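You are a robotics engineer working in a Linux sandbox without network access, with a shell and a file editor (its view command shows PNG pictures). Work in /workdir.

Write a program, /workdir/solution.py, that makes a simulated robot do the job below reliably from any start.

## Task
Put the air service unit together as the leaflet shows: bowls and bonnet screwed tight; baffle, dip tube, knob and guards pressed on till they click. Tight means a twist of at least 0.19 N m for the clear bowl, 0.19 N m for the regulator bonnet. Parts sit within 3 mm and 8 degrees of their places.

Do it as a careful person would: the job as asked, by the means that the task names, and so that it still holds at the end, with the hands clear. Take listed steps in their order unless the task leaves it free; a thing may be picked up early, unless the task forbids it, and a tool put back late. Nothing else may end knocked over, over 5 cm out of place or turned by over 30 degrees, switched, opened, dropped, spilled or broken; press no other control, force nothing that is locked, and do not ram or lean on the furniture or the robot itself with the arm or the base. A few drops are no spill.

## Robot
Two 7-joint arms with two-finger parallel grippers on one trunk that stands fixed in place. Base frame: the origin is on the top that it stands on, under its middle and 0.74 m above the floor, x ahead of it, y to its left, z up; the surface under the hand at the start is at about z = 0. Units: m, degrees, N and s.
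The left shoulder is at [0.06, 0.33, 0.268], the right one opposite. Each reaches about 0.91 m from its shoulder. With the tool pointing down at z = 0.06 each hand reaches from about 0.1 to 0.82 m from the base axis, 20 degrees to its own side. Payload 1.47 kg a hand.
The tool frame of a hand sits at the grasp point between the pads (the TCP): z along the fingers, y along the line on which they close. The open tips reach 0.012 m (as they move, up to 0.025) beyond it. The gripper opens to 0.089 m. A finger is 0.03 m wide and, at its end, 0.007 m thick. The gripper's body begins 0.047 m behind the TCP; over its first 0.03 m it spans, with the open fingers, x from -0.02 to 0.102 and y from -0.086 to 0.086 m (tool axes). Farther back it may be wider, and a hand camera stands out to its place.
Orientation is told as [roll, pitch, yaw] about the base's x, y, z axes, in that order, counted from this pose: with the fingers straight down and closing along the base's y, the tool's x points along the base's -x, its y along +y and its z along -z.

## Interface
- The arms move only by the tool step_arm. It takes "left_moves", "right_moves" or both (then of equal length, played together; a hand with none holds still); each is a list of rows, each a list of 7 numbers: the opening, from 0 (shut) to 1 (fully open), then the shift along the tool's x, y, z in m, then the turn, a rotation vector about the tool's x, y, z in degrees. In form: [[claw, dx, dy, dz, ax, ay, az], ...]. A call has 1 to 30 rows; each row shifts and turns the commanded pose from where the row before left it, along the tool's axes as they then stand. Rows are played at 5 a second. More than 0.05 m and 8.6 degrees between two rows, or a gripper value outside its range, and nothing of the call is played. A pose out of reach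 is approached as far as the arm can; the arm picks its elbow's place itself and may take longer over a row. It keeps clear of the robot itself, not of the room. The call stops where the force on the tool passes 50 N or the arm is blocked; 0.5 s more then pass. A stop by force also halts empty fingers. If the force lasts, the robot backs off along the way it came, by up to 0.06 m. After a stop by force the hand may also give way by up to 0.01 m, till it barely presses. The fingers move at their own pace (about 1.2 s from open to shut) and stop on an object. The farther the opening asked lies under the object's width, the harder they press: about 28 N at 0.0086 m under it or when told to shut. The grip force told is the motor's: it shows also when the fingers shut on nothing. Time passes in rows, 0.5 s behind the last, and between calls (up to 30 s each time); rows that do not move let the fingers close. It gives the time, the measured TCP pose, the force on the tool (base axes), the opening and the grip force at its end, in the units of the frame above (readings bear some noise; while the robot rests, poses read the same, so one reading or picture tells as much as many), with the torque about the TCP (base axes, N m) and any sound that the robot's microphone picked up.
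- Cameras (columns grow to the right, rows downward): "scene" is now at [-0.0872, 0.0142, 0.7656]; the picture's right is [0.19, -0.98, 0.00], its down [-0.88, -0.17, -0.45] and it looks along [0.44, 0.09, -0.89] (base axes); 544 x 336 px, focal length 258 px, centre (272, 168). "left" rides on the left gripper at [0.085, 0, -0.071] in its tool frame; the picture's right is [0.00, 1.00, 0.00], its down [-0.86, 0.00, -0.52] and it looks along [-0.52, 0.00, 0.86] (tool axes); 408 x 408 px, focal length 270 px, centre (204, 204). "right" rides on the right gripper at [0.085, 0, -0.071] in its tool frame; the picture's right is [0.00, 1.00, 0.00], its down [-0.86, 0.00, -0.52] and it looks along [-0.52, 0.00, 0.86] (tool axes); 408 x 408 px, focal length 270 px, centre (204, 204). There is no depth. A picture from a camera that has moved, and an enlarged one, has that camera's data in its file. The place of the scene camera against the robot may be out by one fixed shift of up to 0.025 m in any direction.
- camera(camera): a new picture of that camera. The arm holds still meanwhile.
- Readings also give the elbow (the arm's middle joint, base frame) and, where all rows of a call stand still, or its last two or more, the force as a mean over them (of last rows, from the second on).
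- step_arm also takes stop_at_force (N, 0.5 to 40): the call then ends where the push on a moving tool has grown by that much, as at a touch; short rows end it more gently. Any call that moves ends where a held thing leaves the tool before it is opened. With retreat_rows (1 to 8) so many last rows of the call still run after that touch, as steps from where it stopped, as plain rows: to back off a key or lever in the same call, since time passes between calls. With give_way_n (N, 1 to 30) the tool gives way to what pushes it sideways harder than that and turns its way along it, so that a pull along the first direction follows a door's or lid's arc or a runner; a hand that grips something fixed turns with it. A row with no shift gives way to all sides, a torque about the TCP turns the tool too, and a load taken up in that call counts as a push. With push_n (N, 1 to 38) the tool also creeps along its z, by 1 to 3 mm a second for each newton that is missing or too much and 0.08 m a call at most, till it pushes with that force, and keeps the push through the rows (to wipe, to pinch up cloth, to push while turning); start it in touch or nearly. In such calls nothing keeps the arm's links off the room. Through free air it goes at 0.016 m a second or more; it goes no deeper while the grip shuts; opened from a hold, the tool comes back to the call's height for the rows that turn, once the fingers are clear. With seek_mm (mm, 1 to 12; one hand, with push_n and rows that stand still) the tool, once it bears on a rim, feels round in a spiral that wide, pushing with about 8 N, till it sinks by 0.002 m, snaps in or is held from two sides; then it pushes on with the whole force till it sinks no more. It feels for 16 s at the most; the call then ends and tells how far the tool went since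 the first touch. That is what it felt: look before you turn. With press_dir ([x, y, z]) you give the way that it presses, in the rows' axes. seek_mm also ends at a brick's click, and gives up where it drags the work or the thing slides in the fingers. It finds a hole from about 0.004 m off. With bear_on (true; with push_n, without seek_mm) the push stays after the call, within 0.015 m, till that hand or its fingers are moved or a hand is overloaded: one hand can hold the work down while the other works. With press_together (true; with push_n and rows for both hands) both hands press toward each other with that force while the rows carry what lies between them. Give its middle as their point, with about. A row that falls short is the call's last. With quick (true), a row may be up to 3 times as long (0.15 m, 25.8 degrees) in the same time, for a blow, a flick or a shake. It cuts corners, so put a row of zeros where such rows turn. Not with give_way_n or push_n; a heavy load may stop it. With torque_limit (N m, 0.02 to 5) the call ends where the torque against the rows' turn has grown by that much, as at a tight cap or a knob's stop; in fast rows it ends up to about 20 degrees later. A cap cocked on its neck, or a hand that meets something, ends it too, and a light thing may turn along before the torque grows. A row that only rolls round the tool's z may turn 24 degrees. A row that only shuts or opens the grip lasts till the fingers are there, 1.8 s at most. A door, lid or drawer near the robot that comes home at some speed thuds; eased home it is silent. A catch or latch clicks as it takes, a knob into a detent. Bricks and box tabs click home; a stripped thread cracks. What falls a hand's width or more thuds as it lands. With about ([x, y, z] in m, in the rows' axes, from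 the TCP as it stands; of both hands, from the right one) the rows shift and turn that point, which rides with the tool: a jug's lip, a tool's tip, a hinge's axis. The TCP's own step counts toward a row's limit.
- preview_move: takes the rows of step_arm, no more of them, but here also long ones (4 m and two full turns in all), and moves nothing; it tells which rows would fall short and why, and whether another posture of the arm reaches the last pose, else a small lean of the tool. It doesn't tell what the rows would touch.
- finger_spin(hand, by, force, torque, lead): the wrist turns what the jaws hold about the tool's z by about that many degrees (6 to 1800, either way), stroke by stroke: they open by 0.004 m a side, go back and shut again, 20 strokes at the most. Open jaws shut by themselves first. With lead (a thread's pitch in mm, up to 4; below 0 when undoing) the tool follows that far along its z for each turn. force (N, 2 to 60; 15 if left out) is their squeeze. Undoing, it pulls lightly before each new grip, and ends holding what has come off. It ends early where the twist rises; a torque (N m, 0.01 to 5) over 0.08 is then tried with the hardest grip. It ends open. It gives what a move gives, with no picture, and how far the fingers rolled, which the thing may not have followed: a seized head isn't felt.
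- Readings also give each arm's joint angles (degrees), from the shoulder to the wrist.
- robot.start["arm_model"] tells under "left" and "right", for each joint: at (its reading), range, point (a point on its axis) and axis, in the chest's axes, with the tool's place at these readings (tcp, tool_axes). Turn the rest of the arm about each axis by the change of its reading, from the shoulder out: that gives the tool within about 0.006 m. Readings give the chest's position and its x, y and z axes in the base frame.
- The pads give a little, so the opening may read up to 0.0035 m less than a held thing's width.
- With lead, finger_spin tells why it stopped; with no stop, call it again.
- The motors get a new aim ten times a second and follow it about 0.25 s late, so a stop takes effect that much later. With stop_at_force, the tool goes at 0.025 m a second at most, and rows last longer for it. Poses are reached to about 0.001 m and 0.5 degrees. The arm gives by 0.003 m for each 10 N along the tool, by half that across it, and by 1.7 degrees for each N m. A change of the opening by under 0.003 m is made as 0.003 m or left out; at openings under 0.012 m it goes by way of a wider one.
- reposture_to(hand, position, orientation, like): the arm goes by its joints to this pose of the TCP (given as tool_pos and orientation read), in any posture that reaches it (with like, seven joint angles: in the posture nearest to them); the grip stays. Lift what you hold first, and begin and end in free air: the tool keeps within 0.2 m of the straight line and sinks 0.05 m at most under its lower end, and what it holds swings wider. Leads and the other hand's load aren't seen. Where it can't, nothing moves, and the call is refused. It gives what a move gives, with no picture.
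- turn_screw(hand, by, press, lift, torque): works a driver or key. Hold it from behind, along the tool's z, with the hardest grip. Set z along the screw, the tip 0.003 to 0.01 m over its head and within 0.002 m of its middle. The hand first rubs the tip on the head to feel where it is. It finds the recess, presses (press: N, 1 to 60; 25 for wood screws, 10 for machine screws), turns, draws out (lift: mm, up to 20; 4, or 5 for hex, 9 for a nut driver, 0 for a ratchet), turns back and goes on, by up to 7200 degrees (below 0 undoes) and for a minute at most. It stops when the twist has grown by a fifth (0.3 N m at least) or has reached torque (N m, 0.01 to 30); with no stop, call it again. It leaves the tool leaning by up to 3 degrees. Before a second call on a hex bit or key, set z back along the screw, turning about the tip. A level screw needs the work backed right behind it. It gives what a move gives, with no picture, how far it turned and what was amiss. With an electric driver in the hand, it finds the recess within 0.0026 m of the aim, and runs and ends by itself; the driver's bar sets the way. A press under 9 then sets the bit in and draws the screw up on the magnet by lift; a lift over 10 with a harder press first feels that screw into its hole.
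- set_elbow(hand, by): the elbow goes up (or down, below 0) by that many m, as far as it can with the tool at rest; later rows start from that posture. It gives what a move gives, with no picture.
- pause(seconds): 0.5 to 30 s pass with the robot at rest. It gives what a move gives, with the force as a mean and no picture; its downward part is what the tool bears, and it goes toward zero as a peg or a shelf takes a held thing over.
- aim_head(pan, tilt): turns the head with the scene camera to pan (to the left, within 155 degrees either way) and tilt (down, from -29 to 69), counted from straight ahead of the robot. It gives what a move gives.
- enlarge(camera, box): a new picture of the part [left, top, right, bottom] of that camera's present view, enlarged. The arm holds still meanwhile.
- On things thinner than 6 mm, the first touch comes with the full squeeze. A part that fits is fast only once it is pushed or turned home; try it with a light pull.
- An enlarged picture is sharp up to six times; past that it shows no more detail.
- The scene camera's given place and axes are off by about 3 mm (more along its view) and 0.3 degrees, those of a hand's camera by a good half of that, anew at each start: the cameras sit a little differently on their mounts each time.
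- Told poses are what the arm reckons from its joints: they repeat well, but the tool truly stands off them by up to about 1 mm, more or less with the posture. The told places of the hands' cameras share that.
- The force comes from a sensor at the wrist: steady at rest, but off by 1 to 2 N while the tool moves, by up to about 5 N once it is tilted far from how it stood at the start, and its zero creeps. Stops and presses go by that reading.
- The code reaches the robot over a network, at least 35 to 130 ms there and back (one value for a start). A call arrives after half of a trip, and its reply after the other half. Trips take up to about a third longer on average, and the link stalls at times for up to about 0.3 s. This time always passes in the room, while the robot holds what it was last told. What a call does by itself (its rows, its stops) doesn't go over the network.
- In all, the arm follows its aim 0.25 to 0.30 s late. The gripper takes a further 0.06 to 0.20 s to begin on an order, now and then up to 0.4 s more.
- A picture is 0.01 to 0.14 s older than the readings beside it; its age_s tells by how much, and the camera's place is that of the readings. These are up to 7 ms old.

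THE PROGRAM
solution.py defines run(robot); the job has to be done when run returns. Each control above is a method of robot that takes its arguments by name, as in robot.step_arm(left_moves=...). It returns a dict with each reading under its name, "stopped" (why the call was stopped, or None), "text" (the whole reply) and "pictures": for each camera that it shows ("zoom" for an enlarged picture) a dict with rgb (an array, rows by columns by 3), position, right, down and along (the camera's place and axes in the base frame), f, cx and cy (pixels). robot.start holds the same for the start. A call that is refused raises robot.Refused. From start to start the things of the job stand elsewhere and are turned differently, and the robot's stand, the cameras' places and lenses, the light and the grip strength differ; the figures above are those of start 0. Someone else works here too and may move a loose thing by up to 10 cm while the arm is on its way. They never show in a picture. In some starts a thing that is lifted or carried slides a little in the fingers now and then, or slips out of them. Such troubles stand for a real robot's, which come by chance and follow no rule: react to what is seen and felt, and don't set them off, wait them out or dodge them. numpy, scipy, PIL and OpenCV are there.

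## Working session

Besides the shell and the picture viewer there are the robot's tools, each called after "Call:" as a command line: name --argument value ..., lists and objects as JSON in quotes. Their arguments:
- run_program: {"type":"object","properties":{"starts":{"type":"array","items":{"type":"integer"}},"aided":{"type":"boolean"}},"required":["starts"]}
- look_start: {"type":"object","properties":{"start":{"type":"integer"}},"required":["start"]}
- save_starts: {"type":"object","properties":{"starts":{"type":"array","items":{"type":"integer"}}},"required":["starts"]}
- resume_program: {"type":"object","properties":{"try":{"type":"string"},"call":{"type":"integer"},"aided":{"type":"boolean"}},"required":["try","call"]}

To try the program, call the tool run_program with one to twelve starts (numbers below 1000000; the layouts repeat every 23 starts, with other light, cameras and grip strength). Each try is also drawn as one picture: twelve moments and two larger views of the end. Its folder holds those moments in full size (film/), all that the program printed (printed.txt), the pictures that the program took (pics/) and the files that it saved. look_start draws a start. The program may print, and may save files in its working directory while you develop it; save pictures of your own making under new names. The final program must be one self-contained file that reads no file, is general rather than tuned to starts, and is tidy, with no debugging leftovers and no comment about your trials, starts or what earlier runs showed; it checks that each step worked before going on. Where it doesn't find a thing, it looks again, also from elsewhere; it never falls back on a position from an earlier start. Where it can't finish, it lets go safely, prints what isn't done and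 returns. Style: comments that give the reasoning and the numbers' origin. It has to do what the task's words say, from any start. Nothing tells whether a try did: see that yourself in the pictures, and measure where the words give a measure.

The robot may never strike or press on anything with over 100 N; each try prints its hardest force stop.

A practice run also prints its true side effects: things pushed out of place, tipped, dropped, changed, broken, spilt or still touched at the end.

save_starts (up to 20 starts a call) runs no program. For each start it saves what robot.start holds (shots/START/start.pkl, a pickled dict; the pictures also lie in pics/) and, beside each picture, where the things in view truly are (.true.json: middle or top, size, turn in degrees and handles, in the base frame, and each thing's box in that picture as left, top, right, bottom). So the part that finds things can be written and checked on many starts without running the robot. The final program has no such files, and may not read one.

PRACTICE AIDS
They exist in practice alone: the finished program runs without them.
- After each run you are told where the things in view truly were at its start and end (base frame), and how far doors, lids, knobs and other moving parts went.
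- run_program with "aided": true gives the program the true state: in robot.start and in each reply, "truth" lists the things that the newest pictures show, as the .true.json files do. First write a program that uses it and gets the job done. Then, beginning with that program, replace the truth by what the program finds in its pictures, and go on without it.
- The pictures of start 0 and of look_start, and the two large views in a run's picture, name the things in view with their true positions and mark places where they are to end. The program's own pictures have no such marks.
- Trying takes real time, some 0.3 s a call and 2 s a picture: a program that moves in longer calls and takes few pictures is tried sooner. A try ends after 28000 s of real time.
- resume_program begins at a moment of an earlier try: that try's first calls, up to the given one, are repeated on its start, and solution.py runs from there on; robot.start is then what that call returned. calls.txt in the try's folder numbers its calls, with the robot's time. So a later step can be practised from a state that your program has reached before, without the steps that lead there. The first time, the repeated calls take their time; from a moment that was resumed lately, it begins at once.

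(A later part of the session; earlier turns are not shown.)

Call:
run_program --starts '[0,5,9,10,11,14,15,16,17,18]' --aided true

```text
start 0: the program ran to its end; ended at 1304 s after 780 calls; force stops 0; side effects: none; picture: runs/029_start0/film.png
truly, at the start (base frame, m): swirl ring middle [0.286, 0.38, 0.005], turned 99.0 degrees; poppet spring middle [0.278, 0.201, 0.008], turned -73.0 degrees; regulator diaphragm middle [0.434, -0.113, 0.01], turned 49.0 degrees; main spring middle [0.255, -0.09, 0.018], turned 69.0 degrees; spring button middle [0.274, 0.043, 0.006], turned -44.0 degrees; filter baffle middle [0.364, 0.392, 0.009], turned 163.0 degrees; clear bowl middle [0.235, 0.109, 0.022], turned -171.0 degrees; bowl guard middle [0.394, 0.494, 0.026], turned -119.0 degrees; clear bowl middle [0.101, 0.158, 0.022], turned 54.0 degrees; bowl guard middle [0.237, 0.297, 0.026], turned -9.0 degrees; regulator bonnet middle [0.582, -0.138, 0.021], turned -88.0 degrees; regulator knob middle [0.094, -0.085, 0.011], turned -171.0 degrees; dip tube middle [0.462, 0.136, 0.009], turned 97.0 degrees; leaflet middle [0.61, 0.165, 0.133], turned -90.0 degrees
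truly, at the end (base frame, m): filter baffle middle [0.348, 0.228, 0.119], turned 103.0 degrees; clear bowl middle [0.348, 0.228, 0.106], turned 18.0 degrees; bowl guard middle [0.348, 0.228, 0.088], turned -74.0 degrees; clear bowl middle [0.348, 0.052, 0.106], turned -67.0 degrees; bowl guard middle [0.348, 0.052, 0.088], turned 106.0 degrees; regulator bonnet middle [0.348, 0.14, 0.11], turned 13.0 degrees; regulator knob middle [0.348, 0.14, 0.145], turned -64.0 degrees; dip tube middle [0.348, 0.052, 0.096], turned 124.0 degrees
#410 bonnet: the bonnet has slid in the fingers
#469 knob: the left arm was stopped on its way
#778 The unit is put together.

start 5: the program ran to its end; ended at 1403 s after 813 calls; force stops 0; side effects: none; picture: runs/029_start5/film.png
truly, at the start (base frame, m): swirl ring middle [0.209, -0.187, 0.005], turned -78.0 degrees; filter element middle [0.245, 0.372, 0.017], turned -37.0 degrees; regulator diaphragm middle [0.024, -0.232, 0.01], turned 82.0 degrees; main spring middle [0.385, -0.109, 0.018], turned 130.0 degrees; spring button middle [0.306, -0.324, 0.006], turned -58.0 degrees; filter baffle middle [0.372, -0.03, 0.009], turned -8.0 degrees; clear bowl middle [0.063, 0.211, 0.022], turned -115.0 degrees; bowl guard middle [0.369, 0.323, 0.026], turned -159.0 degrees; clear bowl middle [0.094, -0.048, 0.022], turned 103.0 degrees; bowl guard middle [0.199, 0.155, 0.026], turned 144.0 degrees; regulator knob middle [0.407, -0.168, 0.011], turned 171.0 degrees; dip tube middle [0.367, -0.251, 0.009], turned 40.0 degrees; leaflet middle [0.556, -0.091, 0.133], turned -88.0 degrees
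truly, at the end (base frame, m): clear bowl middle [0.298, 0.078, 0.106], turned 97.0 degrees; bowl guard middle [0.298, 0.078, 0.088], turned 45.0 degrees; clear bowl middle [0.298, -0.098, 0.106], turned -96.0 degrees; bowl guard middle [0.298, -0.098, 0.088], turned -153.0 degrees; regulator bonnet middle [0.298, -0.01, 0.11], turned -58.0 degrees; regulator knob middle [0.298, -0.01, 0.145], turned -144.0 degrees; dip tube middle [0.298, -0.098, 0.096], turned 13.0 degrees
#221 dip tube: the dip tube slipped out of the fingers
#258 dip tube: the dip tube slipped out of the fingers
#365 diaphragm: the hand was held up on its way to the diaphragm
#403 diaphragm: the diaphragm has slid in the fingers
#753 guard: the guard slipped out of the fingers
#811 The unit is put together.

start 9: the program ran to its end; ended at 1348 s after 787 calls; force stops 0; side effects: none; picture: runs/029_start9/film.png
truly, at the start (base frame, m): swirl ring middle [0.247, 0.387, 0.005], turned 82.0 degrees; filter element middle [0.422, 0.127, 0.017], turned -119.0 degrees; brass poppet middle [0.376, -0.236, 0.009], turned -131.0 degrees; regulator diaphragm middle [0.102, -0.017, 0.01], turned -156.0 degrees; main spring middle [0.185, -0.367, 0.018], turned -32.0 degrees; spring button middle [0.303, -0.201, 0.006], turned -10.0 degrees; filter baffle middle [0.186, 0.349, 0.009], turned -69.0 degrees; clear bowl middle [0.361, 0.221, 0.022], turned 51.0 degrees; bowl guard middle [0.265, 0.268, 0.026], turned 99.0 degrees; clear bowl middle [0.403, -0.147, 0.022], turned 24.0 degrees; bowl guard middle [0.104, 0.199, 0.026], turned -39.0 degrees; regulator bonnet middle [0.358, -0.366, 0.021], turned 96.0 degrees; regulator knob middle [0.199, -0.438, 0.011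], turned -170.0 degrees; dip tube middle [0.185, -0.065, 0.009], turned -91.0 degrees; leaflet middle [0.572, -0.021, 0.133], turned -90.0 degrees
truly, at the end (base frame, m): filter baffle middle [0.298, 0.078, 0.119], turned -54.0 degrees; clear bowl middle [0.298, 0.078, 0.106], turned -97.0 degrees; bowl guard middle [0.298, 0.078, 0.088], turned 105.0 degrees; clear bowl middle [0.298, -0.098, 0.106], turned -47.0 degrees; bowl guard middle [0.298, -0.098, 0.088], turned 14.0 degrees; regulator bonnet middle [0.298, -0.01, 0.11], turned 16.0 degrees; regulator knob middle [0.298, -0.01, 0.145], turned -125.0 degrees; dip tube middle [0.298, -0.098, 0.096], turned 4.0 degrees
#226 dip tube: the dip tube met something before the mat
#446 bonnet: the bonnet slipped out of the fingers
#786 The unit is put together.

start 10: the program ran to its end; ended at 179 s after 204 calls; force stops 0; side effects: none; picture: runs/029_start10/film.png
truly, at the start (base frame, m): swirl ring middle [0.265, -0.011, 0.005], turned -117.0 degrees; filter element middle [0.362, 0.288, 0.017], turned -45.0 degrees; regulator diaphragm middle [0.476, -0.195, 0.01], turned 109.0 degrees; main spring middle [0.105, -0.058, 0.018], turned 152.0 degrees; spring button middle [0.465, -0.273, 0.006], turned 156.0 degrees; filter baffle middle [0.229, 0.052, 0.009], turned 32.0 degrees; clear bowl middle [0.482, 0.367, 0.022], turned 25.0 degrees; bowl guard middle [0.44, 0.198, 0.026], turned 163.0 degrees; clear bowl middle [0.471, -0.039, 0.022], turned -48.0 degrees; bowl guard middle [0.247, 0.317, 0.026], turned 71.0 degrees; regulator bonnet middle [0.277, -0.222, 0.021], turned 91.0 degrees; regulator knob middle [0.37, -0.397, 0.011], turned 85.0 degrees; dip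 tube middle [0.389, -0.179, 0.009], turned 37.0 degrees; leaflet middle [0.627, 0.04, 0.133], turned -90.0 degrees
truly, at the end (base frame, m): swirl ring middle [0.348, 0.129, 0.071], turned -87.0 degrees; filter element middle [0.349, 0.128, 0.093], turned -45.0 degrees; poppet spring middle [0.14, -0.294, 0.008], turned 77.0 degrees; brass poppet middle [0.059, -0.193, 0.009], turned 104.0 degrees; regulator diaphragm middle [0.476, -0.195, 0.01], turned 109.0 degrees; main spring middle [0.105, -0.058, 0.018], turned 152.0 degrees; spring button middle [0.465, -0.273, 0.006], turned 156.0 degrees; filter baffle middle [0.232, 0.047, 0.012], turned 63.0 degrees; clear bowl middle [0.482, 0.367, 0.022], turned 25.0 degrees; bowl guard middle [0.44, 0.198, 0.026], turned 163.0 degrees; clear bowl middle [0.471, -0.039, 0.022], turned -48.0 degrees; bowl guard middle [0.247, 0.317, 0.026], turned 71.0 degrees; regulator bonnet middle [0.277, -0.222, 0.021], turned 91.0 degrees; regulator knob middle [0.37, -0.397, 0.011], turned 85.0 degrees; dip tube middle [0.389, -0.179, 0.009], turned 37.0 degrees
#144 baffle: the baffle slipped out of the fingers
#149 baffle: no way to take the baffle
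#152 baffle: no way to take the baffle
#155 baffle: no way to take the baffle
#158 baffle: no way to take the baffle
#161 baffle: no way to take the baffle
#164 baffle: no way to take the baffle
#167 baffle: no way to take the baffle
#170 baffle: no way to take the baffle
#173 baffle: no way to take the baffle
#176 baffle: no way to take the baffle
#179 baffle: no way to take the baffle
#182 baffle: no way to take the baffle
#185 baffle: no way to take the baffle
#188 baffle: no way to take the baffle
#191 baffle: no way to take the baffle
#194 baffle: no way to take the baffle
#197 baffle: no way to take the baffle
#200 baffle: no way to take the baffle
#203 baffle: no way to take the baffle
#203 Stopped: gave up on the baffle. Not done: baffle on the filter, dip tube on the oiler, poppet spring on the regulator, poppet on the regulator, diaphragm on the regulator, main spring on the regulator, spring button on the regulator, bonnet on the regulator, knob on the regulator, bowl on the filter, bowl on the oiler, guard on the filter, guard on the oiler

start 11: the program ran to its end; ended at 394 s after 333 calls; force stops 0; side effects: none; picture: runs/029_start11/film.png
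truly, at the start (base frame, m): filter element middle [0.154, 0.182, 0.017], turned -5.0 degrees; regulator diaphragm middle [0.046, -0.143, 0.01], turned 73.0 degrees; main spring middle [0.289, -0.183, 0.018], turned -44.0 degrees; spring button middle [0.312, -0.37, 0.006], turned 94.0 degrees; clear bowl middle [0.376, 0.316, 0.022], turned -11.0 degrees; bowl guard middle [0.304, 0.474, 0.026], turned -165.0 degrees; clear bowl middle [0.39, 0.066, 0.022], turned -46.0 degrees; bowl guard middle [0.22, 0.35, 0.026], turned -168.0 degrees; regulator bonnet middle [0.474, -0.252, 0.021], turned 26.0 degrees; regulator knob middle [0.408, -0.165, 0.011], turned 53.0 degrees; dip tube middle [0.24, 0.062, 0.009], turned 71.0 degrees; leaflet middle [0.577, 0.09, 0.133], turned -90.0 degrees
truly, at the end (base frame, m): swirl ring middle [0.298, 0.178, 0.071], turned -5.0 degrees; filter element middle [0.298, 0.178, 0.093], turned -5.0 degrees; poppet spring middle [0.046, -0.25, 0.008], turned 85.0 degrees; brass poppet middle [0.21, -0.045, 0.009], turned 54.0 degrees; regulator diaphragm middle [0.046, -0.143, 0.01], turned 73.0 degrees; main spring middle [0.289, -0.183, 0.018], turned -44.0 degrees; spring button middle [0.312, -0.37, 0.006], turned 94.0 degrees; filter baffle middle [0.298, 0.178, 0.119], turned 74.0 degrees; clear bowl middle [0.376, 0.316, 0.022], turned -11.0 degrees; bowl guard middle [0.304, 0.474, 0.026], turned -165.0 degrees; clear bowl middle [0.39, 0.066, 0.022], turned -46.0 degrees; bowl guard middle [0.22, 0.35, 0.026], turned -168.0 degrees; regulator bonnet middle [0.474, -0.252, 0.021], turned 26.0 degrees; regulator knob middle [0.408, -0.165, 0.011], turned 53.0 degrees; dip tube middle [0.298, 0.002, 0.096], turned -59.0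 degrees
#275 poppet spring: no way to take the poppet spring
#278 poppet spring: no way to take the poppet spring
#281 poppet spring: no way to take the poppet spring
#284 poppet spring: no way to take the poppet spring
#287 poppet spring: no way to take the poppet spring
#290 poppet spring: no way to take the poppet spring
#293 poppet spring: no way to take the poppet spring
#296 poppet spring: no way to take the poppet spring
#299 poppet spring: no way to take the poppet spring
#302 poppet spring: no way to take the poppet spring
#305 poppet spring: no way to take the poppet spring
#308 poppet spring: no way to take the poppet spring
#311 poppet spring: no way to take the poppet spring
#314 poppet spring: no way to take the poppet spring
#317 poppet spring: no way to take the poppet spring
#320 poppet spring: no way to take the poppet spring
#323 poppet spring: no way to take the poppet spring
#326 poppet spring: no way to take the poppet spring
#329 poppet spring: no way to take the poppet spring
#332 poppet spring: no way to take the poppet spring
#332 Stopped: gave up on the poppet spring. Not done: poppet spring on the regulator, poppet on the regulator, diaphragm on the regulator, main spring on the regulator, spring button on the regulator, bonnet on the regulator, knob on the regulator, bowl on the filter, bowl on the oiler, guard on the filter, guard on the oiler

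start 14: the program ran to its end; ended at 1492 s after 861 calls; force stops 1, the hardest at 50 N; side effects: none; picture: runs/029_start14/film.png
truly, at the start (base frame, m): swirl ring middle [0.08, 0.202, 0.005], turned -178.0 degrees; filter element middle [0.264, 0.384, 0.017], turned 124.0 degrees; poppet spring middle [0.089, -0.546, 0.008], turned 18.0 degrees; brass poppet middle [0.423, -0.174, 0.009], turned 177.0 degrees; regulator diaphragm middle [0.233, -0.324, 0.01], turned -15.0 degrees; main spring middle [0.317, -0.338, 0.018], turned -2.0 degrees; spring button middle [0.316, -0.415, 0.006], turned -161.0 degrees; filter baffle middle [0.265, 0.091, 0.009], turned -6.0 degrees; clear bowl middle [0.149, -0.159, 0.022], turned -22.0 degrees; bowl guard middle [0.392, -0.009, 0.026], turned -83.0 degrees; clear bowl middle [0.145, -0.047, 0.022], turned 122.0 degrees; bowl guard middle [0.435, 0.237, 0.026], turned 172.0 degrees; regulator bonnet middle [0.32, -0.561, 0.021], turned 157.0 degrees; regulator knob middle [-0.005, -0.198, 0.011], turned -67.0 degrees; dip tube middle [0.414, -0.114, 0.009], turned 63.0 degrees; stroke adjuster middle [0.318, -0.795, 0.036], turned -90.0 degrees
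truly, at the end (base frame, m): swirl ring middle [0.298, -0.022, 0.071], turned -64.0 degrees; filter element middle [0.298, -0.022, 0.093], turned -79.0 degrees; filter baffle middle [0.298, -0.022, 0.119], turned -3.0 degrees; clear bowl middle [0.298, -0.022, 0.106], turned 100.0 degrees; bowl guard middle [0.298, -0.198, 0.088], turned -70.0 degrees; clear bowl middle [0.298, -0.198, 0.106], turned -45.0 degrees; bowl guard middle [0.298, -0.022, 0.088], turned 179.0 degrees; regulator bonnet middle [0.298, -0.11, 0.11], turned 120.0 degrees; regulator knob middle [0.298, -0.11, 0.145], turned -141.0 degrees; dip tube middle [0.298, -0.198, 0.096], turned -117.0 degrees
#174 filter element: the filter element slipped out of the fingers
#236 baffle: things are not where they seemed to be
#853 The unit is put together.

start 15: the program ran to its end; ended at 1224 s after 658 calls; force stops 0; side effects: none; picture: runs/029_start15/film.png
truly, at the start (base frame, m): swirl ring middle [0.181, 0.19, 0.005], turned -27.0 degrees; filter element middle [0.442, 0.157, 0.017], turned -119.0 degrees; poppet spring middle [0.425, -0.078, 0.008], turned -100.0 degrees; brass poppet middle [0.264, 0.024, 0.009], turned 146.0 degrees; regulator diaphragm middle [0.173, -0.274, 0.01], turned -27.0 degrees; main spring middle [0.41, -0.339, 0.018], turned 63.0 degrees; spring button middle [0.222, 0.074, 0.006], turned -54.0 degrees; filter baffle middle [0.412, 0.23, 0.009], turned 149.0 degrees; clear bowl middle [0.242, 0.278, 0.022], turned 26.0 degrees; bowl guard middle [0.449, 0.359, 0.026], turned 102.0 degrees; clear bowl middle [0.458, 0.05, 0.022], turned -51.0 degrees; bowl guard middle [0.443, 0.493, 0.026], turned -138.0 degrees; regulator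 bonnet middle [0.565, -0.308, 0.021], turned 68.0 degrees; regulator knob middle [0.291, -0.418, 0.011], turned -96.0 degrees; dip tube middle [0.302, -0.176, 0.009], turned -106.0 degrees; leaflet middle [0.627, 0.04, 0.133], turned -90.0 degrees
truly, at the end (base frame, m): 
#656 The unit is put together.

start 16: the program ran to its end; ended at 1324 s after 754 calls; force stops 0; side effects: none; picture: runs/029_start16/film.png
truly, at the start (base frame, m): swirl ring middle [0.407, 0.045, 0.005], turned 98.0 degrees; filter element middle [0.351, 0.469, 0.017], turned 67.0 degrees; poppet spring middle [0.45, -0.351, 0.008], turned -35.0 degrees; brass poppet middle [0.49, -0.255, 0.009], turned 25.0 degrees; regulator diaphragm middle [0.097, 0.095, 0.01], turned -86.0 degrees; main spring middle [0.235, -0.188, 0.018], turned -81.0 degrees; filter baffle middle [0.369, 0.207, 0.009], turned -10.0 degrees; clear bowl middle [0.194, 0.149, 0.022], turned -62.0 degrees; bowl guard middle [0.023, 0.178, 0.026], turned -124.0 degrees; clear bowl middle [0.414, -0.042, 0.022], turned -134.0 degrees; bowl guard middle [0.239, 0.265, 0.026], turned -73.0 degrees; regulator bonnet middle [0.224, -0.032, 0.021], turned 61.0 degrees; regulator knob middle [0.204, -0.27, 0.011], turned -36.0 degrees; dip tube middle [0.426, 0.152, 0.009], turned 176.0 degrees; leaflet middle [0.577, 0.09, 0.133], turned -90.0 degrees
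truly, at the end (base frame, m): 
#752 The unit is put together.

start 17: the program ran to its end; ended at 1148 s after 660 calls; force stops 0; side effects: none; picture: runs/029_start17/film.png
truly, at the start (base frame, m): swirl ring middle [0.389, 0.299, 0.005], turned 76.0 degrees; filter element middle [0.213, 0.297, 0.017], turned 171.0 degrees; poppet spring middle [0.312, -0.205, 0.008], turned -129.0 degrees; brass poppet middle [0.243, -0.315, 0.009], turned -8.0 degrees; regulator diaphragm middle [0.24, 0.066, 0.01], turned -2.0 degrees; main spring middle [0.467, -0.108, 0.018], turned -81.0 degrees; spring button middle [0.421, -0.098, 0.006], turned 72.0 degrees; filter baffle middle [0.5, 0.348, 0.009], turned -35.0 degrees; clear bowl middle [0.233, -0.022, 0.022], turned 132.0 degrees; bowl guard middle [0.397, 0.437, 0.026], turned 128.0 degrees; clear bowl middle [0.18, -0.25, 0.022], turned -159.0 degrees; bowl guard middle [0.427, 0.219, 0.026], turned -109.0 degrees; regulator bonnet middle [0.534, -0.222, 0.021], turned 137.0 degrees; regulator knob middle [0.339, -0.322, 0.011], turned 110.0 degrees; dip tube middle [0.412, 0.078, 0.009], turned 79.0 degrees; leaflet middle [0.617, 0.097, 0.133], turned -88.0 degrees
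truly, at the end (base frame, m): swirl ring middle [0.348, 0.128, 0.071], turned 47.0 degrees; filter element middle [0.348, 0.128, 0.093], turned 141.0 degrees; filter baffle middle [0.348, 0.128, 0.119], turned -95.0 degrees; clear bowl middle [0.348, 0.128, 0.106], turned -23.0 degrees; bowl guard middle [0.348, 0.128, 0.088], turned -164.0 degrees; clear bowl middle [0.348, -0.048, 0.106], turned -7.0 degrees; bowl guard middle [0.348, -0.048, 0.088], turned 107.0 degrees; regulator bonnet middle [0.348, 0.04, 0.11], turned -23.0 degrees; regulator knob middle [0.348, 0.04, 0.145], turned 110.0 degrees; dip tube middle [0.348, -0.048, 0.096], turned -180.0 degrees
#325 spring button: things are not where they seemed to be
#657 The unit is put together.

start 18: the program ran to its end; ended at 905 s after 561 calls; force stops 0; side effects: none; picture: runs/029_start18/film.png
truly, at the start (base frame, m): swirl ring middle [0.065, 0.091, 0.005], turned -4.0 degrees; filter element middle [0.463, 0.451, 0.017], turned -109.0 degrees; regulator diaphragm middle [0.434, 0.088, 0.01], turned -45.0 degrees; main spring middle [0.438, -0.319, 0.018], turned 111.0 degrees; spring button middle [0.172, -0.245, 0.006], turned -60.0 degrees; filter baffle middle [0.142, 0.262, 0.009], turned 32.0 degrees; clear bowl middle [0.36, 0.099, 0.022], turned 91.0 degrees; bowl guard middle [0.422, 0.288, 0.026], turned -177.0 degrees; clear bowl middle [0.444, -0.19, 0.022], turned -73.0 degrees; bowl guard middle [0.219, 0.379, 0.026], turned -3.0 degrees; regulator bonnet middle [0.254, -0.29, 0.021], turned 6.0 degrees; regulator knob middle [0.369, -0.031, 0.011], turned 2.0 degrees; dip tube middle [0.431, -0.073, 0.009], turned -64.0 degrees; leaflet middle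 [0.577, 0.09, 0.133], turned -90.0 degrees
truly, at the end (base frame, m): swirl ring middle [0.298, 0.179, 0.071], turned -64.0 degrees; filter element middle [0.298, 0.178, 0.093], turned 161.0 degrees; filter baffle middle [0.298, 0.178, 0.119], turned 1.0 degrees; clear bowl middle [0.36, 0.099, 0.022], turned 91.0 degrees; bowl guard middle [0.422, 0.288, 0.026], turned -177.0 degrees; clear bowl middle [0.298, 0.178, 0.106], turned 171.0 degrees; bowl guard middle [0.219, 0.379, 0.026], turned -3.0 degrees; regulator bonnet middle [0.298, 0.09, 0.11], turned 50.0 degrees; regulator knob middle [0.298, 0.09, 0.145], turned -12.0 degrees; dip tube middle [0.298, 0.002, 0.096], turned 17.0 degrees
#501 bowl: no way to take the bowl
#505 bowl: no way to take the bowl
#508 bowl: no way to take the bowl
#511 bowl: no way to take the bowl
#514 bowl: no way to take the bowl
#517 bowl: no way to take the bowl
#520 bowl: no way to take the bowl
#523 bowl: no way to take the bowl
#526 bowl: no way to take the bowl
#529 bowl: no way to take the bowl
#532 bowl: no way to take the bowl
#535 bowl: no way to take the bowl
#538 bowl: no way to take the bowl
#541 bowl: no way to take the bowl
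#544 bowl: no way to take the bowl
#547 bowl: no way to take the bowl
#550 bowl: no way to take the bowl
#553 bowl: no way to take the bowl
#556 bowl: no way to take the bowl
#559 bowl: no way to take the bowl
#559 Stopped: gave up on the bowl. Not done: bowl on the oiler, guard on the filter, guard on the oiler
```

```bash
cd /workdir; echo == 10; grep -E "^#(13[5-9]|14[0-9]|15[0-2]) " runs/029_start10/log.txt | cut -c1-330; echo == 0; grep -E "^#(46[5-9]|47[0-2]) " runs/029_start0/log.txt | cut -c1-420; echo == 14; grep -B6 -A4 "passed 50\|50 N" runs/029_start14/log.txt | cut -c1-420 | head -30
```

```text
== 10
#135 second look [0.2287, 0.0514, 0.0085] 0.0181 0.0000 0.9734 baffle [0.2283, 0.0517, 0.0] [0.0, 0.0, 1.0]
#136 measure baffle [-0.5115, 0.2134, 0.0] 0.0000 0.9575 [228.23, 51.64, 0.0]
#138 measure baffle [0.943, -0.4674, 0.0] 0.0000 0.7891 [229.17, 51.17, 0.0]
#140 gripped baffle 17.9000 18.0000 20.9 [-0.2736, -0.3698, -0.3] [-0.2, 0.3, 0.3]
#142    ~ step_arm 142.7000 [0.2292, 0.0511, 0.1206] F [-0.1, 0.0, -0.1] gap 0.0096 row 6 (left hand): the held thing left the tool; the commanded pose is now the measured one []
#143 in hand baffle 1153 0.3642 0.3821 2.5474 9.6000 TRUE?
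#144 slid baffle
#144 !! baffle: the baffle slipped out of the fingers
#149 identify [0.2335, 0.0449, 0.01] 0.0142 0.0000 0.8358 baffle [0.2375, 0.0418, 0.0155] [-0.6645, 0.5814, -0.4695]
#149 !! baffle: no way to take the baffle
#152 identify [0.2335, 0.0444, 0.01] 0.0135 0.0000 0.8393 baffle [0.2375, 0.0415, 0.0155] [-0.6651, 0.5808, -0.4695]
#152 !! baffle: no way to take the baffle
== 0
#465 gripped knob 38.0000 38.0000 24.1 [0.9683, -0.3831, -0.3833] [0.0, 0.0, 0.1]
#468 in hand knob 1708 0.9338 0.4950 0.0000 38.0000 TRUE [-0.3, 0.4, -0.4] tilt 0/0
#469    ~ reposture_to 676.3000 [0.2496, -0.0113, 0.1645] F [1.7, 0.8, 1.2] gap 0.0283 stopped (left hand): the held thing left the tool; the commanded pose is now the measured one ['heard: thud']
#469 !! knob: the left arm was stopped on its way
== 14
#414 measure diaphragm [0.3903, 0.1018, -0.0] 0.0000 0.9632 [232.46, -324.77, -0.0]
#416 gripped diaphragm 10.5000 14.0000 14.1 [-0.3601, 0.0719, -0.4636] [-0.5, 0.3, 0.4]
#419 in hand diaphragm 840 0.9187 0.5222 0.1824 10.5000 TRUE [0.6, 0.1, -0.1] tilt 0/0
#422 in hand diaphragm 840 0.8963 0.5417 0.1824 10.5000 TRUE [0.3, 0.3, 0.0] tilt 0/0
#424    ~ step_arm 579.5000 [0.2978, -0.1115, 0.1189] F [0.1, 0.4, 0.7] gap 0.0105 row 12 (left hand): FORCE []
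#424 lowered diaphragm [0.25, -0.5, 4.11] [0.1, 0.4, 0.7] [-0.02, 0.02, 0.0]
#425    ~ step_arm 580.9000 [0.2979, -0.1105, 0.1145] F [-0.1, 0.5, 1.0] gap 0.0135 row 5 (left hand): the force on the tool passed its limit at 50 N (the readings are from after the stop); the commanded pose is now the measured one ['stops so far: 1, the hardest at 50 N']
#425 eased [0.3477, 0.4976, -0.2928] [-0.1, 0.5, 1.0] [-0.1, 0.0, -105.1]
#426    ~ step_arm 581.9000 [0.2979, -0.1105, 0.1144] F [-0.1, 0.2, 0.2] gap 0.0285  ['stops so far: 1, the hardest at 50 N']
#427    ~ step_arm 583.2000 [0.2977, -0.1102, 0.1515] F [-0.1, 0.0, 0.0] gap 0.0285  ['stops so far: 1, the hardest at 50 N']
#428    ~ step_arm 584.8000 [0.2977, -0.1102, 0.1512] F [-0.1, 0.0, 0.0] gap 0.0887  ['stops so far: 1, the hardest at 50 N']
#429 sits diaphragm [0.21, -0.32, -1.38] 0.9664 TRUE [0.34, 0.5956] z[82.0, 101.0] tilt 0
#429 plan main spring right 0.6099 0 None [0.0, 0.0, 39.68] 20.8000 34.8000 [0.0, 0.0, 0.09] [-1.8, -36.2, 0.0, 165.88, 0.0, 50.32, -61.8] [-40.27, -5.22, 50.0, 81.85, 4.08, 101.48, 10.43]
#430    ~ reposture_to 588.3000 [0.48, 0.2267, 0.4598] F [0.2, 0.3, 0.1] gap 0.0887  ['stops so far: 1, the hardest at 50 N']
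#431    ~ step_arm 589.9000 [0.3601, -0.471, 0.3992] F [-0.4, -0.1, -0.5] gap 0.0352  ['stops so far: 1, the hardest at 50 N']
#432    ~ reposture_to 591.8000 [0.3189, -0.338, 0.1298] F [-0.4, -0.3, -0.5] gap 0.0352  ['stops so far: 1, the hardest at 50 N']
#434 second look [0.3182, -0.3382, 0.018] 0.0208 0.0000 0.9347 main spring [0.3172, -0.3379, -0.0] [0.0, 0.0, 1.0]
#435 measure main spring [-1.06, 0.45, 0.0] 0.0000 0.7687 [317.18, -337.79, 0.0]
#436    ~ step_arm 595.6000 [0.3166, -0.3377, 0.0741] F [-0.4, -0.2, -0.2] gap 0.0352  ['stops so far: 1, the hardest at 50 N']
#437 measure main spring [-0.368, -0.2261, 0.0] 0.0000 0.6775 [316.81, -338.01, 0.0]
#438    ~ step_arm 597.9000 [0.3167, -0.3377, 0.0395] F [-0.2, -0.1, -0.3] gap 0.0352  ['stops so far: 1, the hardest at 50 N']
#439    ~ step_arm 599.7000 [0.3167, -0.3377, 0.0395] F [-0.4, 0.0, 0.1] gap 0.0208  ['stops so far: 1, the hardest at 50 N']
#439 gripped main spring 20.8000 20.8000 24.8 [-0.1128, 0.3136, -0.1822] [-0.4, 0.0, 0.1]
#441    ~ step_arm 601.6000 [0.3173, -0.3379, 0.1298] F [-0.4, 0.0, -0.7] gap 0.0208  ['stops so far: 1, the hardest at 50 N']
#442 in hand main spring 3923 0.9821 0.8053 0.0000 20.8000 TRUE [0.0, -0.2, 0.3] tilt 0/0
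#443    ~ reposture_to 603.3000 [0.4196, -0.2751, 0.2417] F [-0.3, -0.1, -0.4] gap 0.0208  ['stops so far: 1, the hardest at 50 N']
#444    ~ reposture_to 604.8000 [0.2976, -0.1094, 0.1711] F [-0.3, 0.0, -0.5] gap 0.0208  ['stops so far: 1, the hardest at 50 N']
#445 in hand main spring 3923 0.9496 0.7959 0.0000 20.8000 TRUE [0.9, 0.4, -0.4] tilt 0/0
#446    ~ step_arm 606.3000 [0.2981, -0.11, 0.1552] F [-0.3, -0.1, -0.5] gap 0.0208  ['stops so far: 1, the hardest at 50 N']
#447    ~ step_arm 610.4000 [0.2979, -0.1098, 0.1263] F [-0.6, -0.6, 0.4] gap 0.0208 row 17 (right hand): FORCE ['stops so far: 1, the hardest at 50 N']
```

```bash
cd /workdir && echo == 5; grep -E "^#(35[5-9]|36[0-9]|37[0-9]) " runs/029_start5/log.txt | cut -c1-360; echo == 9; grep -E "^#(21[0-9]|22[0-9]|23[0-6]) " runs/029_start9/log.txt | cut -c1-330
```

```text
== 5
#356 sits poppet [-0.07, -0.75, 1.69] 0.8699 TRUE [-0.1394, -0.0015] z[71.0, 89.0] tilt 0
#356 plan diaphragm right 3.9135 -30 -30 [19.25, 0.0, 33.69] 14.0000 28.0000 [0.0, 0.0, 0.09] [82.59, -50.13, 35.0, 168.02, 16.19, 87.0, -25.37] [-4.0, -32.3, 0.0, 118.0, -0.1, 94.2, -3.8]
#362 second look [0.0231, -0.2308, 0.0095] 0.0221 0.0000 0.9638 diaphragm [0.0248, -0.2321, 0.0] [0.0, 0.0, 1.0]
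#363 measure diaphragm [1.73, -1.3, 0.0] 0.0000 0.8582 [24.8, -232.09, 0.0]
#364    ~ step_arm 461.4000 [0.0239, -0.2314, 0.1076] F [0.9, 1.1, -0.5] gap 0.0289  ["right hand out of reach, approached as far as the arm can: row 6 (row 6: the arm would meet the robot's body; short by 0.005 m and 0.0 degrees)"]
#365 !! diaphragm: the hand was held up on its way to the diaphragm
#369 identify [0.0281, -0.2291, 0.01] 0.0200 0.0000 0.9740 diaphragm [0.0241, -0.2317, 0.0] [0.0, 0.0, 1.0]
#369 plan diaphragm right 4.7554 45 45 [-20.35, 0.0, 32.75] 14.0000 28.0000 [0.0, 0.0, 0.09] [100.1, -36.22, -35.0, 167.13, 2.79, 83.5, -148.45] [-4.0, -32.3, 0.0, 118.0, -0.1, 94.2, -3.8]
#373 second look [0.0241, -0.2317, 0.0095] 0.0221 0.0376 0.9917 diaphragm [0.0246, -0.2314, 0.0] [0.0, 0.0, 1.0]
#374 measure diaphragm [0.4988, 0.2952, 0.0] 0.0000 0.9290 [24.59, -231.43, 0.0]
#376 measure diaphragm [0.3124, 0.2117, 0.0] 0.0000 1.0000 [24.9, -231.22, 0.0]
#378 gripped diaphragm 10.5000 14.0000 14.9 [0.1039, 0.224, -0.5464] [1.4, 0.7, -0.4]
== 9
#212 second look [0.1687, -0.1101, 0.009] 0.0316 0.0000 0.9589 dip tube [0.1561, -0.0831, 0.0111] [0.4887, -0.8696, -0.0698]
#213 measure dip tube [2.41, 1.02, 0.0] 0.4432 0.9288 [156.19, -83.15, 11.08]
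#215 measure dip tube [-0.2495, 0.3271, -0.0] 0.1642 0.9592 [155.94, -82.83, 11.08]
#217 gripped dip tube 13.6000 14.0000 20.1 [-0.23, 1.07, -0.18] [-0.2, -0.1, 0.3]
#220 in hand dip tube 492 1.0220 0.4356 0.0000 13.6000 TRUE [-0.3, 1.1, 0.7] tilt 93/94
#224 in hand dip tube 492 1.0271 0.5166 0.0000 13.6000 TRUE [0.4, 0.2, 1.5] tilt 1/0
#225    ~ step_arm 274.1000 [0.1098, -0.1219, 0.0981] F [-0.3, -0.2, 0.0] gap 0.0055 row 10 (left hand): the held thing left the tool; the commanded pose is now the measured one []
#226 !! dip tube: the dip tube met something before the mat
#233 identify [0.0851, -0.1082, 0.01] 0.0171 0.0000 0.8283 dip tube [0.0885, -0.1089, 0.0] [0.0, 0.0, 1.0]
#233 plan dip tube left 0.5166 0 None [0.0, 0.0, 69.66] 14.0000 28.0000 [0.0, 0.0, 0.09] [86.27, -0.7, 0.0, 129.68, -0.0, 51.02, 41.24] [-5.4, -32.1, 0.0, 117.9, -0.2, 94.0, -5.4]
```

```bash
cd /workdir && for f in runs/02[679]_start*/log.txt; do grep -A4 -B1 "lowered diaphragm" $f | grep -v "sits\|plan" | sed -e 's/.stops so far.*//' | cut -c1-150 | sed -e "s/^/$(basename $(dirname $f) | sed 's/_start/:/') /" | head -5; done | head -90
```

```text
026:1 #262    ~ step_arm 314.2000 [0.3484, -0.0592, 0.1185] F [-0.1, -0.5, 0.5] gap 0.0128 row 12 (right hand): FORCE []
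026:1 #262 lowered diaphragm [0.47, 0.84, 4.68] [-0.1, -0.5, 0.5] [0.04, 0.02, 0.0]
026:1 #263 eased [0.57, 1.04, 0.08] [-0.8, -1.8, 8.0] [0.0, 0.2, -104.9]
026:1 #272 second look [0.1118, -0.0159, 0.018] 0.0208 0.9455 0.0000 main spring [0.11, -0.0143, -0.0] [0.0, 0.0, 1.0]
026:2 #323    ~ step_arm 391.3000 [0.3487, -0.0111, 0.1195] F [-0.2, 0.9, 0.4] gap 0.0100 row 12 (left hand): FORCE []
026:2 #323 lowered diaphragm [0.28, -0.41, 5.01] [-0.2, 0.9, 0.4] [-0.1, -0.01, 0.0]
026:2 #324 eased [-0.7239, 0.3895, 0.2068] [-2.3, 2.2, 8.2] [0.0, 0.0, -180.0]
026:2 #333 second look [0.3837, -0.3253, 0.018] 0.0208 0.9428 0.0000 main spring [0.3835, -0.3253, -0.0] [0.0, 0.0, 1.0]
026:4 #278    ~ step_arm 346.9000 [0.3475, 0.0393, 0.1189] F [-0.1, 0.0, 0.9] gap 0.0104 row 11 (left hand): FORCE []
026:4 #278 lowered diaphragm [0.58, -0.38, 4.6] [-0.1, 0.0, 0.9] [0.03, 0.01, 0.0]
026:4 #279 eased [-0.5226, 0.4162, 0.0006] [0.0, -0.2, 5.9] [0.2, 0.2, -135.0]
026:4 #288 second look [0.3266, -0.204, 0.018] 0.0208 0.9287 0.0000 main spring [0.3267, -0.2037, 0.0] [0.0, 0.0, 1.0]
026:6 #347    ~ step_arm 452.6000 [0.2984, -0.1098, 0.1192] F [-0.3, -0.2, 0.4] gap 0.0100 row 11 (right hand): FORCE []
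026:6 #347 lowered diaphragm [0.39, 0.26, 4.82] [-0.3, -0.2, 0.4] [0.03, -0.01, 0.0]
026:6 #348 eased [-0.2129, -0.5384, -0.0839] [0.0, -2.4, 7.1] [-0.1, 0.0, -60.2]
026:6 #358 second look [0.2112, -0.3273, 0.018] 0.0208 0.8964 0.0000 main spring [0.212, -0.3275, 0.0] [0.0, 0.0, 1.0]
027:0 #325    ~ step_arm 398.4000 [0.3485, 0.1411, 0.1193] F [0.0, -0.2, 0.8] gap 0.0104 row 12 (right hand): FORCE []
027:0 #325 lowered diaphragm [-0.05, 0.86, 4.66] [0.0, -0.2, 0.8] [0.02, 0.03, -0.01]
027:0 #326 eased [0.255, 0.0553, 0.0554] [-0.7, -2.3, 7.4] [-0.1, -0.2, 105.0]
027:0 #335 second look [0.2583, -0.0901, 0.018] 0.0208 0.9068 0.0000 main spring [0.2555, -0.0895, 0.0] [0.0, 0.0, 1.0]
027:12 #371    ~ step_arm 466.1000 [0.3479, 0.0902, 0.1192] F [-0.2, 0.2, 0.3] gap 0.0099 row 12 (right hand): FORCE []
027:12 #371 lowered diaphragm [0.55, 0.43, 4.61] [-0.2, 0.2, 0.3] [-0.04, -0.02, 0.0]
027:12 #372 eased [0.55, 0.43, 4.41] [-1.3, -1.4, 7.7] [-0.1, 0.4, -165.0]
027:12 #373    ~ step_arm 476.8000 [0.3454, 0.0878, 0.1147] F [0.5, 1.3, 0.4] gap 0.0136 row 5 (right hand): it sank and bears again, or is held from two sid
027:12 #373 sought [-1.95, -1.97, 0.11] [0.5, 1.3, 0.4] [-0.8, 1.2, -165.0]
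027:13 #286    ~ step_arm 363.9000 [0.3484, 0.1405, 0.119] F [-0.1, -0.2, 0.8] gap 0.0105 row 12 (right hand): FORCE []
027:13 #286 lowered diaphragm [0.29, 0.8, 4.33] [-0.1, -0.2, 0.8] [-0.02, -0.02, 0.01]
027:13 #287 eased [-0.5103, 0.1043, -0.4739] [-2.4, -2.3, 7.1] [0.0, 0.0, 135.2]
027:13 #296 second look [0.4411, -0.0141, 0.018] 0.0208 0.8631 0.0000 main spring [0.4419, -0.0146, 0.0] [0.0, 0.0, 1.0]
027:5 #338    ~ step_arm 446.4000 [0.298, -0.0096, 0.1184] F [0.7, 0.0, -0.6] gap 0.0132 row 11 (right hand): FORCE []
027:5 #338 lowered diaphragm [0.43, 0.29, 3.96] [0.7, 0.0, -0.6] [0.02, 0.11, -0.01]
027:5 #339 eased [0.1259, -0.0114, -0.0383] [1.0, -1.1, 7.2] [0.1, 0.0, 15.0]
027:5 #348 second look [0.3846, -0.1078, 0.018] 0.0208 0.9200 0.0000 main spring [0.3845, -0.1093, -0.0] [0.0, 0.0, 1.0]
027:7 #339    ~ step_arm 497.6000 [0.3483, 0.0408, 0.1189] F [0.0, -0.1, 0.8] gap 0.0104 row 12 (right hand): FORCE []
027:7 #339 lowered diaphragm [0.44, 0.43, 4.99] [0.0, -0.1, 0.8] [-0.02, 0.02, 0.02]
027:7 #340 eased [0.3354, -0.7685, 0.1851] [-1.6, -1.7, 5.0] [-0.1, 0.0, -74.9]
027:7 #350 second look [0.1782, -0.1822, 0.018] 0.0208 0.8676 0.0000 main spring [0.1769, -0.1817, -0.0] [0.0, 0.0, 1.0]
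027:8 #272    ~ step_arm 322.2000 [0.3476, 0.0401, 0.1189] F [0.1, 0.0, 0.9] gap 0.0104 row 12 (left hand): FORCE []
027:8 #272 lowered diaphragm [0.57, -0.51, 5.43] [0.1, 0.0, 0.9] [0.0, 0.05, 0.01]
027:8 #273 eased [0.47, -0.415, 0.4286] [0.7, 0.2, 5.7] [-0.1, -0.2, 164.9]
027:8 #282 second look [0.3294, -0.2571, 0.018] 0.0208 0.9488 0.0000 main spring [0.3297, -0.2583, 0.0] [0.0, 0.0, 1.0]
029:0 #322    ~ step_arm 388.6000 [0.3482, 0.1416, 0.119] F [-0.5, -0.5, 1.2] gap 0.0104 row 12 (right hand): FORCE []
029:0 #322 lowered diaphragm [0.0, 0.48, 4.54] [-0.5, -0.5, 1.2] [-0.01, 0.0, -0.01]
029:0 #323 eased [-0.0998, -0.6211, 0.0352] [-0.3, -0.4, 6.4] [-0.3, 0.0, 120.2]
029:0 #332 second look [0.2579, -0.0898, 0.018] 0.0208 0.0000 0.9045 main spring [0.2555, -0.0892, 0.0] [0.0, 0.0, 1.0]
029:14 #424    ~ step_arm 579.5000 [0.2978, -0.1115, 0.1189] F [0.1, 0.4, 0.7] gap 0.0105 row 12 (left hand): FORCE []
029:14 #424 lowered diaphragm [0.25, -0.5, 4.11] [0.1, 0.4, 0.7] [-0.02, 0.02, 0.0]
029:14 #425    ~ step_arm 580.9000 [0.2979, -0.1105, 0.1145] F [-0.1, 0.5, 1.0] gap 0.0135 row 5 (left hand): the force on the tool passed its limit at 50 N 
029:14 #425 eased [0.3477, 0.4976, -0.2928] [-0.1, 0.5, 1.0] [-0.1, 0.0, -105.1]
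029:14 #426    ~ step_arm 581.9000 [0.2979, -0.1105, 0.1144] F [-0.1, 0.2, 0.2] gap 0.0285  [
029:15 #311    ~ step_arm 411.3000 [0.3482, 0.0409, 0.1182] F [0.1, -0.3, 0.1] gap 0.0127 row 12 (right hand): FORCE []
029:15 #311 lowered diaphragm [0.09, 0.45, 3.35] [0.1, -0.3, 0.1] [0.06, 0.03, 0.01]
029:15 #312 eased [0.3883, 0.7464, -0.748] [-0.5, -1.1, 7.6] [-0.1, 0.0, 165.2]
029:15 #321 second look [0.4103, -0.3383, 0.018] 0.0208 0.0000 0.9195 main spring [0.4108, -0.3392, 0.0] [0.0, 0.0, 1.0]
029:16 #293    ~ step_arm 351.7000 [0.2986, 0.0908, 0.1188] F [-0.2, -0.7, 1.2] gap 0.0100 row 12 (right hand): FORCE []
029:16 #293 lowered diaphragm [0.28, 0.79, 4.79] [-0.2, -0.7, 1.2] [0.01, 0.02, 0.0]
029:16 #294 eased [-0.7196, -0.3138, 0.0888] [-2.2, -3.8, 8.9] [0.0, 0.1, 165.2]
029:16 #305 second look [0.2357, -0.1886, 0.018] 0.0208 0.0000 0.9121 main spring [0.2359, -0.1884, 0.0] [0.0, 0.0, 1.0]
029:17 #291    ~ step_arm 355.9000 [0.3496, 0.0388, 0.1191] F [-0.2, -0.2, 0.7] gap 0.0099 row 11 (left hand): FORCE []
029:17 #291 lowered diaphragm [0.69, -0.5, 4.63] [-0.2, -0.2, 0.7] [0.07, -0.01, 0.01]
029:17 #292 eased [0.193, -0.1034, 0.0328] [-0.8, 1.2, 8.1] [0.1, 0.1, 149.9]
029:17 #300 second look [0.4675, -0.1086, 0.018] 0.0208 0.0000 0.8834 main spring [0.4671, -0.1077, 0.0] [0.0, 0.0, 1.0]
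029:18 #324    ~ step_arm 399.7000 [0.2986, 0.0907, 0.1193] F [0.1, -1.0, 0.9] gap 0.0105 row 12 (right hand): FORCE []
029:18 #324 lowered diaphragm [0.65, 0.43, 4.82] [0.1, -1.0, 0.9] [0.11, 0.02, -0.01]
029:18 #325 eased [0.65, 0.53, 4.62] [0.2, -1.8, 6.8] [0.2, -0.2, 15.0]
029:18 #326    ~ step_arm 412.1000 [0.3007, 0.0911, 0.1148] F [-0.4, -2.0, 1.2] gap 0.0141 row 5 (right hand): it sank and bears again, or is held from two s
029:18 #326 sought [2.75, 0.83, 0.32] [-0.4, -2.0, 1.2] [0.3, 0.7, 16.2]
029:5 #432    ~ step_arm 563.4000 [0.2992, -0.0096, 0.1205] F [0.7, 0.4, -0.5] gap 0.0105 row 11 (right hand): FORCE []
029:5 #432 lowered diaphragm [0.83, 0.44, 5.67] [0.7, 0.4, -0.5] [-0.05, 0.12, 0.0]
029:5 #433 eased [0.2326, -0.1644, -0.3339] [1.1, 0.1, 5.4] [0.2, 0.0, -30.0]
029:5 #441 second look [0.3843, -0.1081, 0.018] 0.0208 0.0000 0.9247 main spring [0.3847, -0.1093, 0.0] [0.0, 0.0, 1.0]
029:9 #343    ~ step_arm 443.0000 [0.299, -0.0108, 0.119] F [-0.5, 0.4, 0.7] gap 0.0103 row 11 (left hand): FORCE []
029:9 #343 lowered diaphragm [0.5, -0.58, 4.88] [-0.5, 0.4, 0.7] [0.0, -0.05, -0.01]
029:9 #344 eased [0.4, -0.58, 4.58] [-1.1, 1.7, 7.7] [0.0, 0.2, 119.9]
029:9 #345    ~ step_arm 454.7000 [0.2964, -0.0105, 0.1143] F [0.5, 1.0, 0.9] gap 0.0141 row 5 (left hand): it sank and bears again, or is held from two sid
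029:9 #345 sought [-2.1, -0.28, 0.18] [0.5, 1.0, 0.9] [-0.6, 0.9, 120.6]
```

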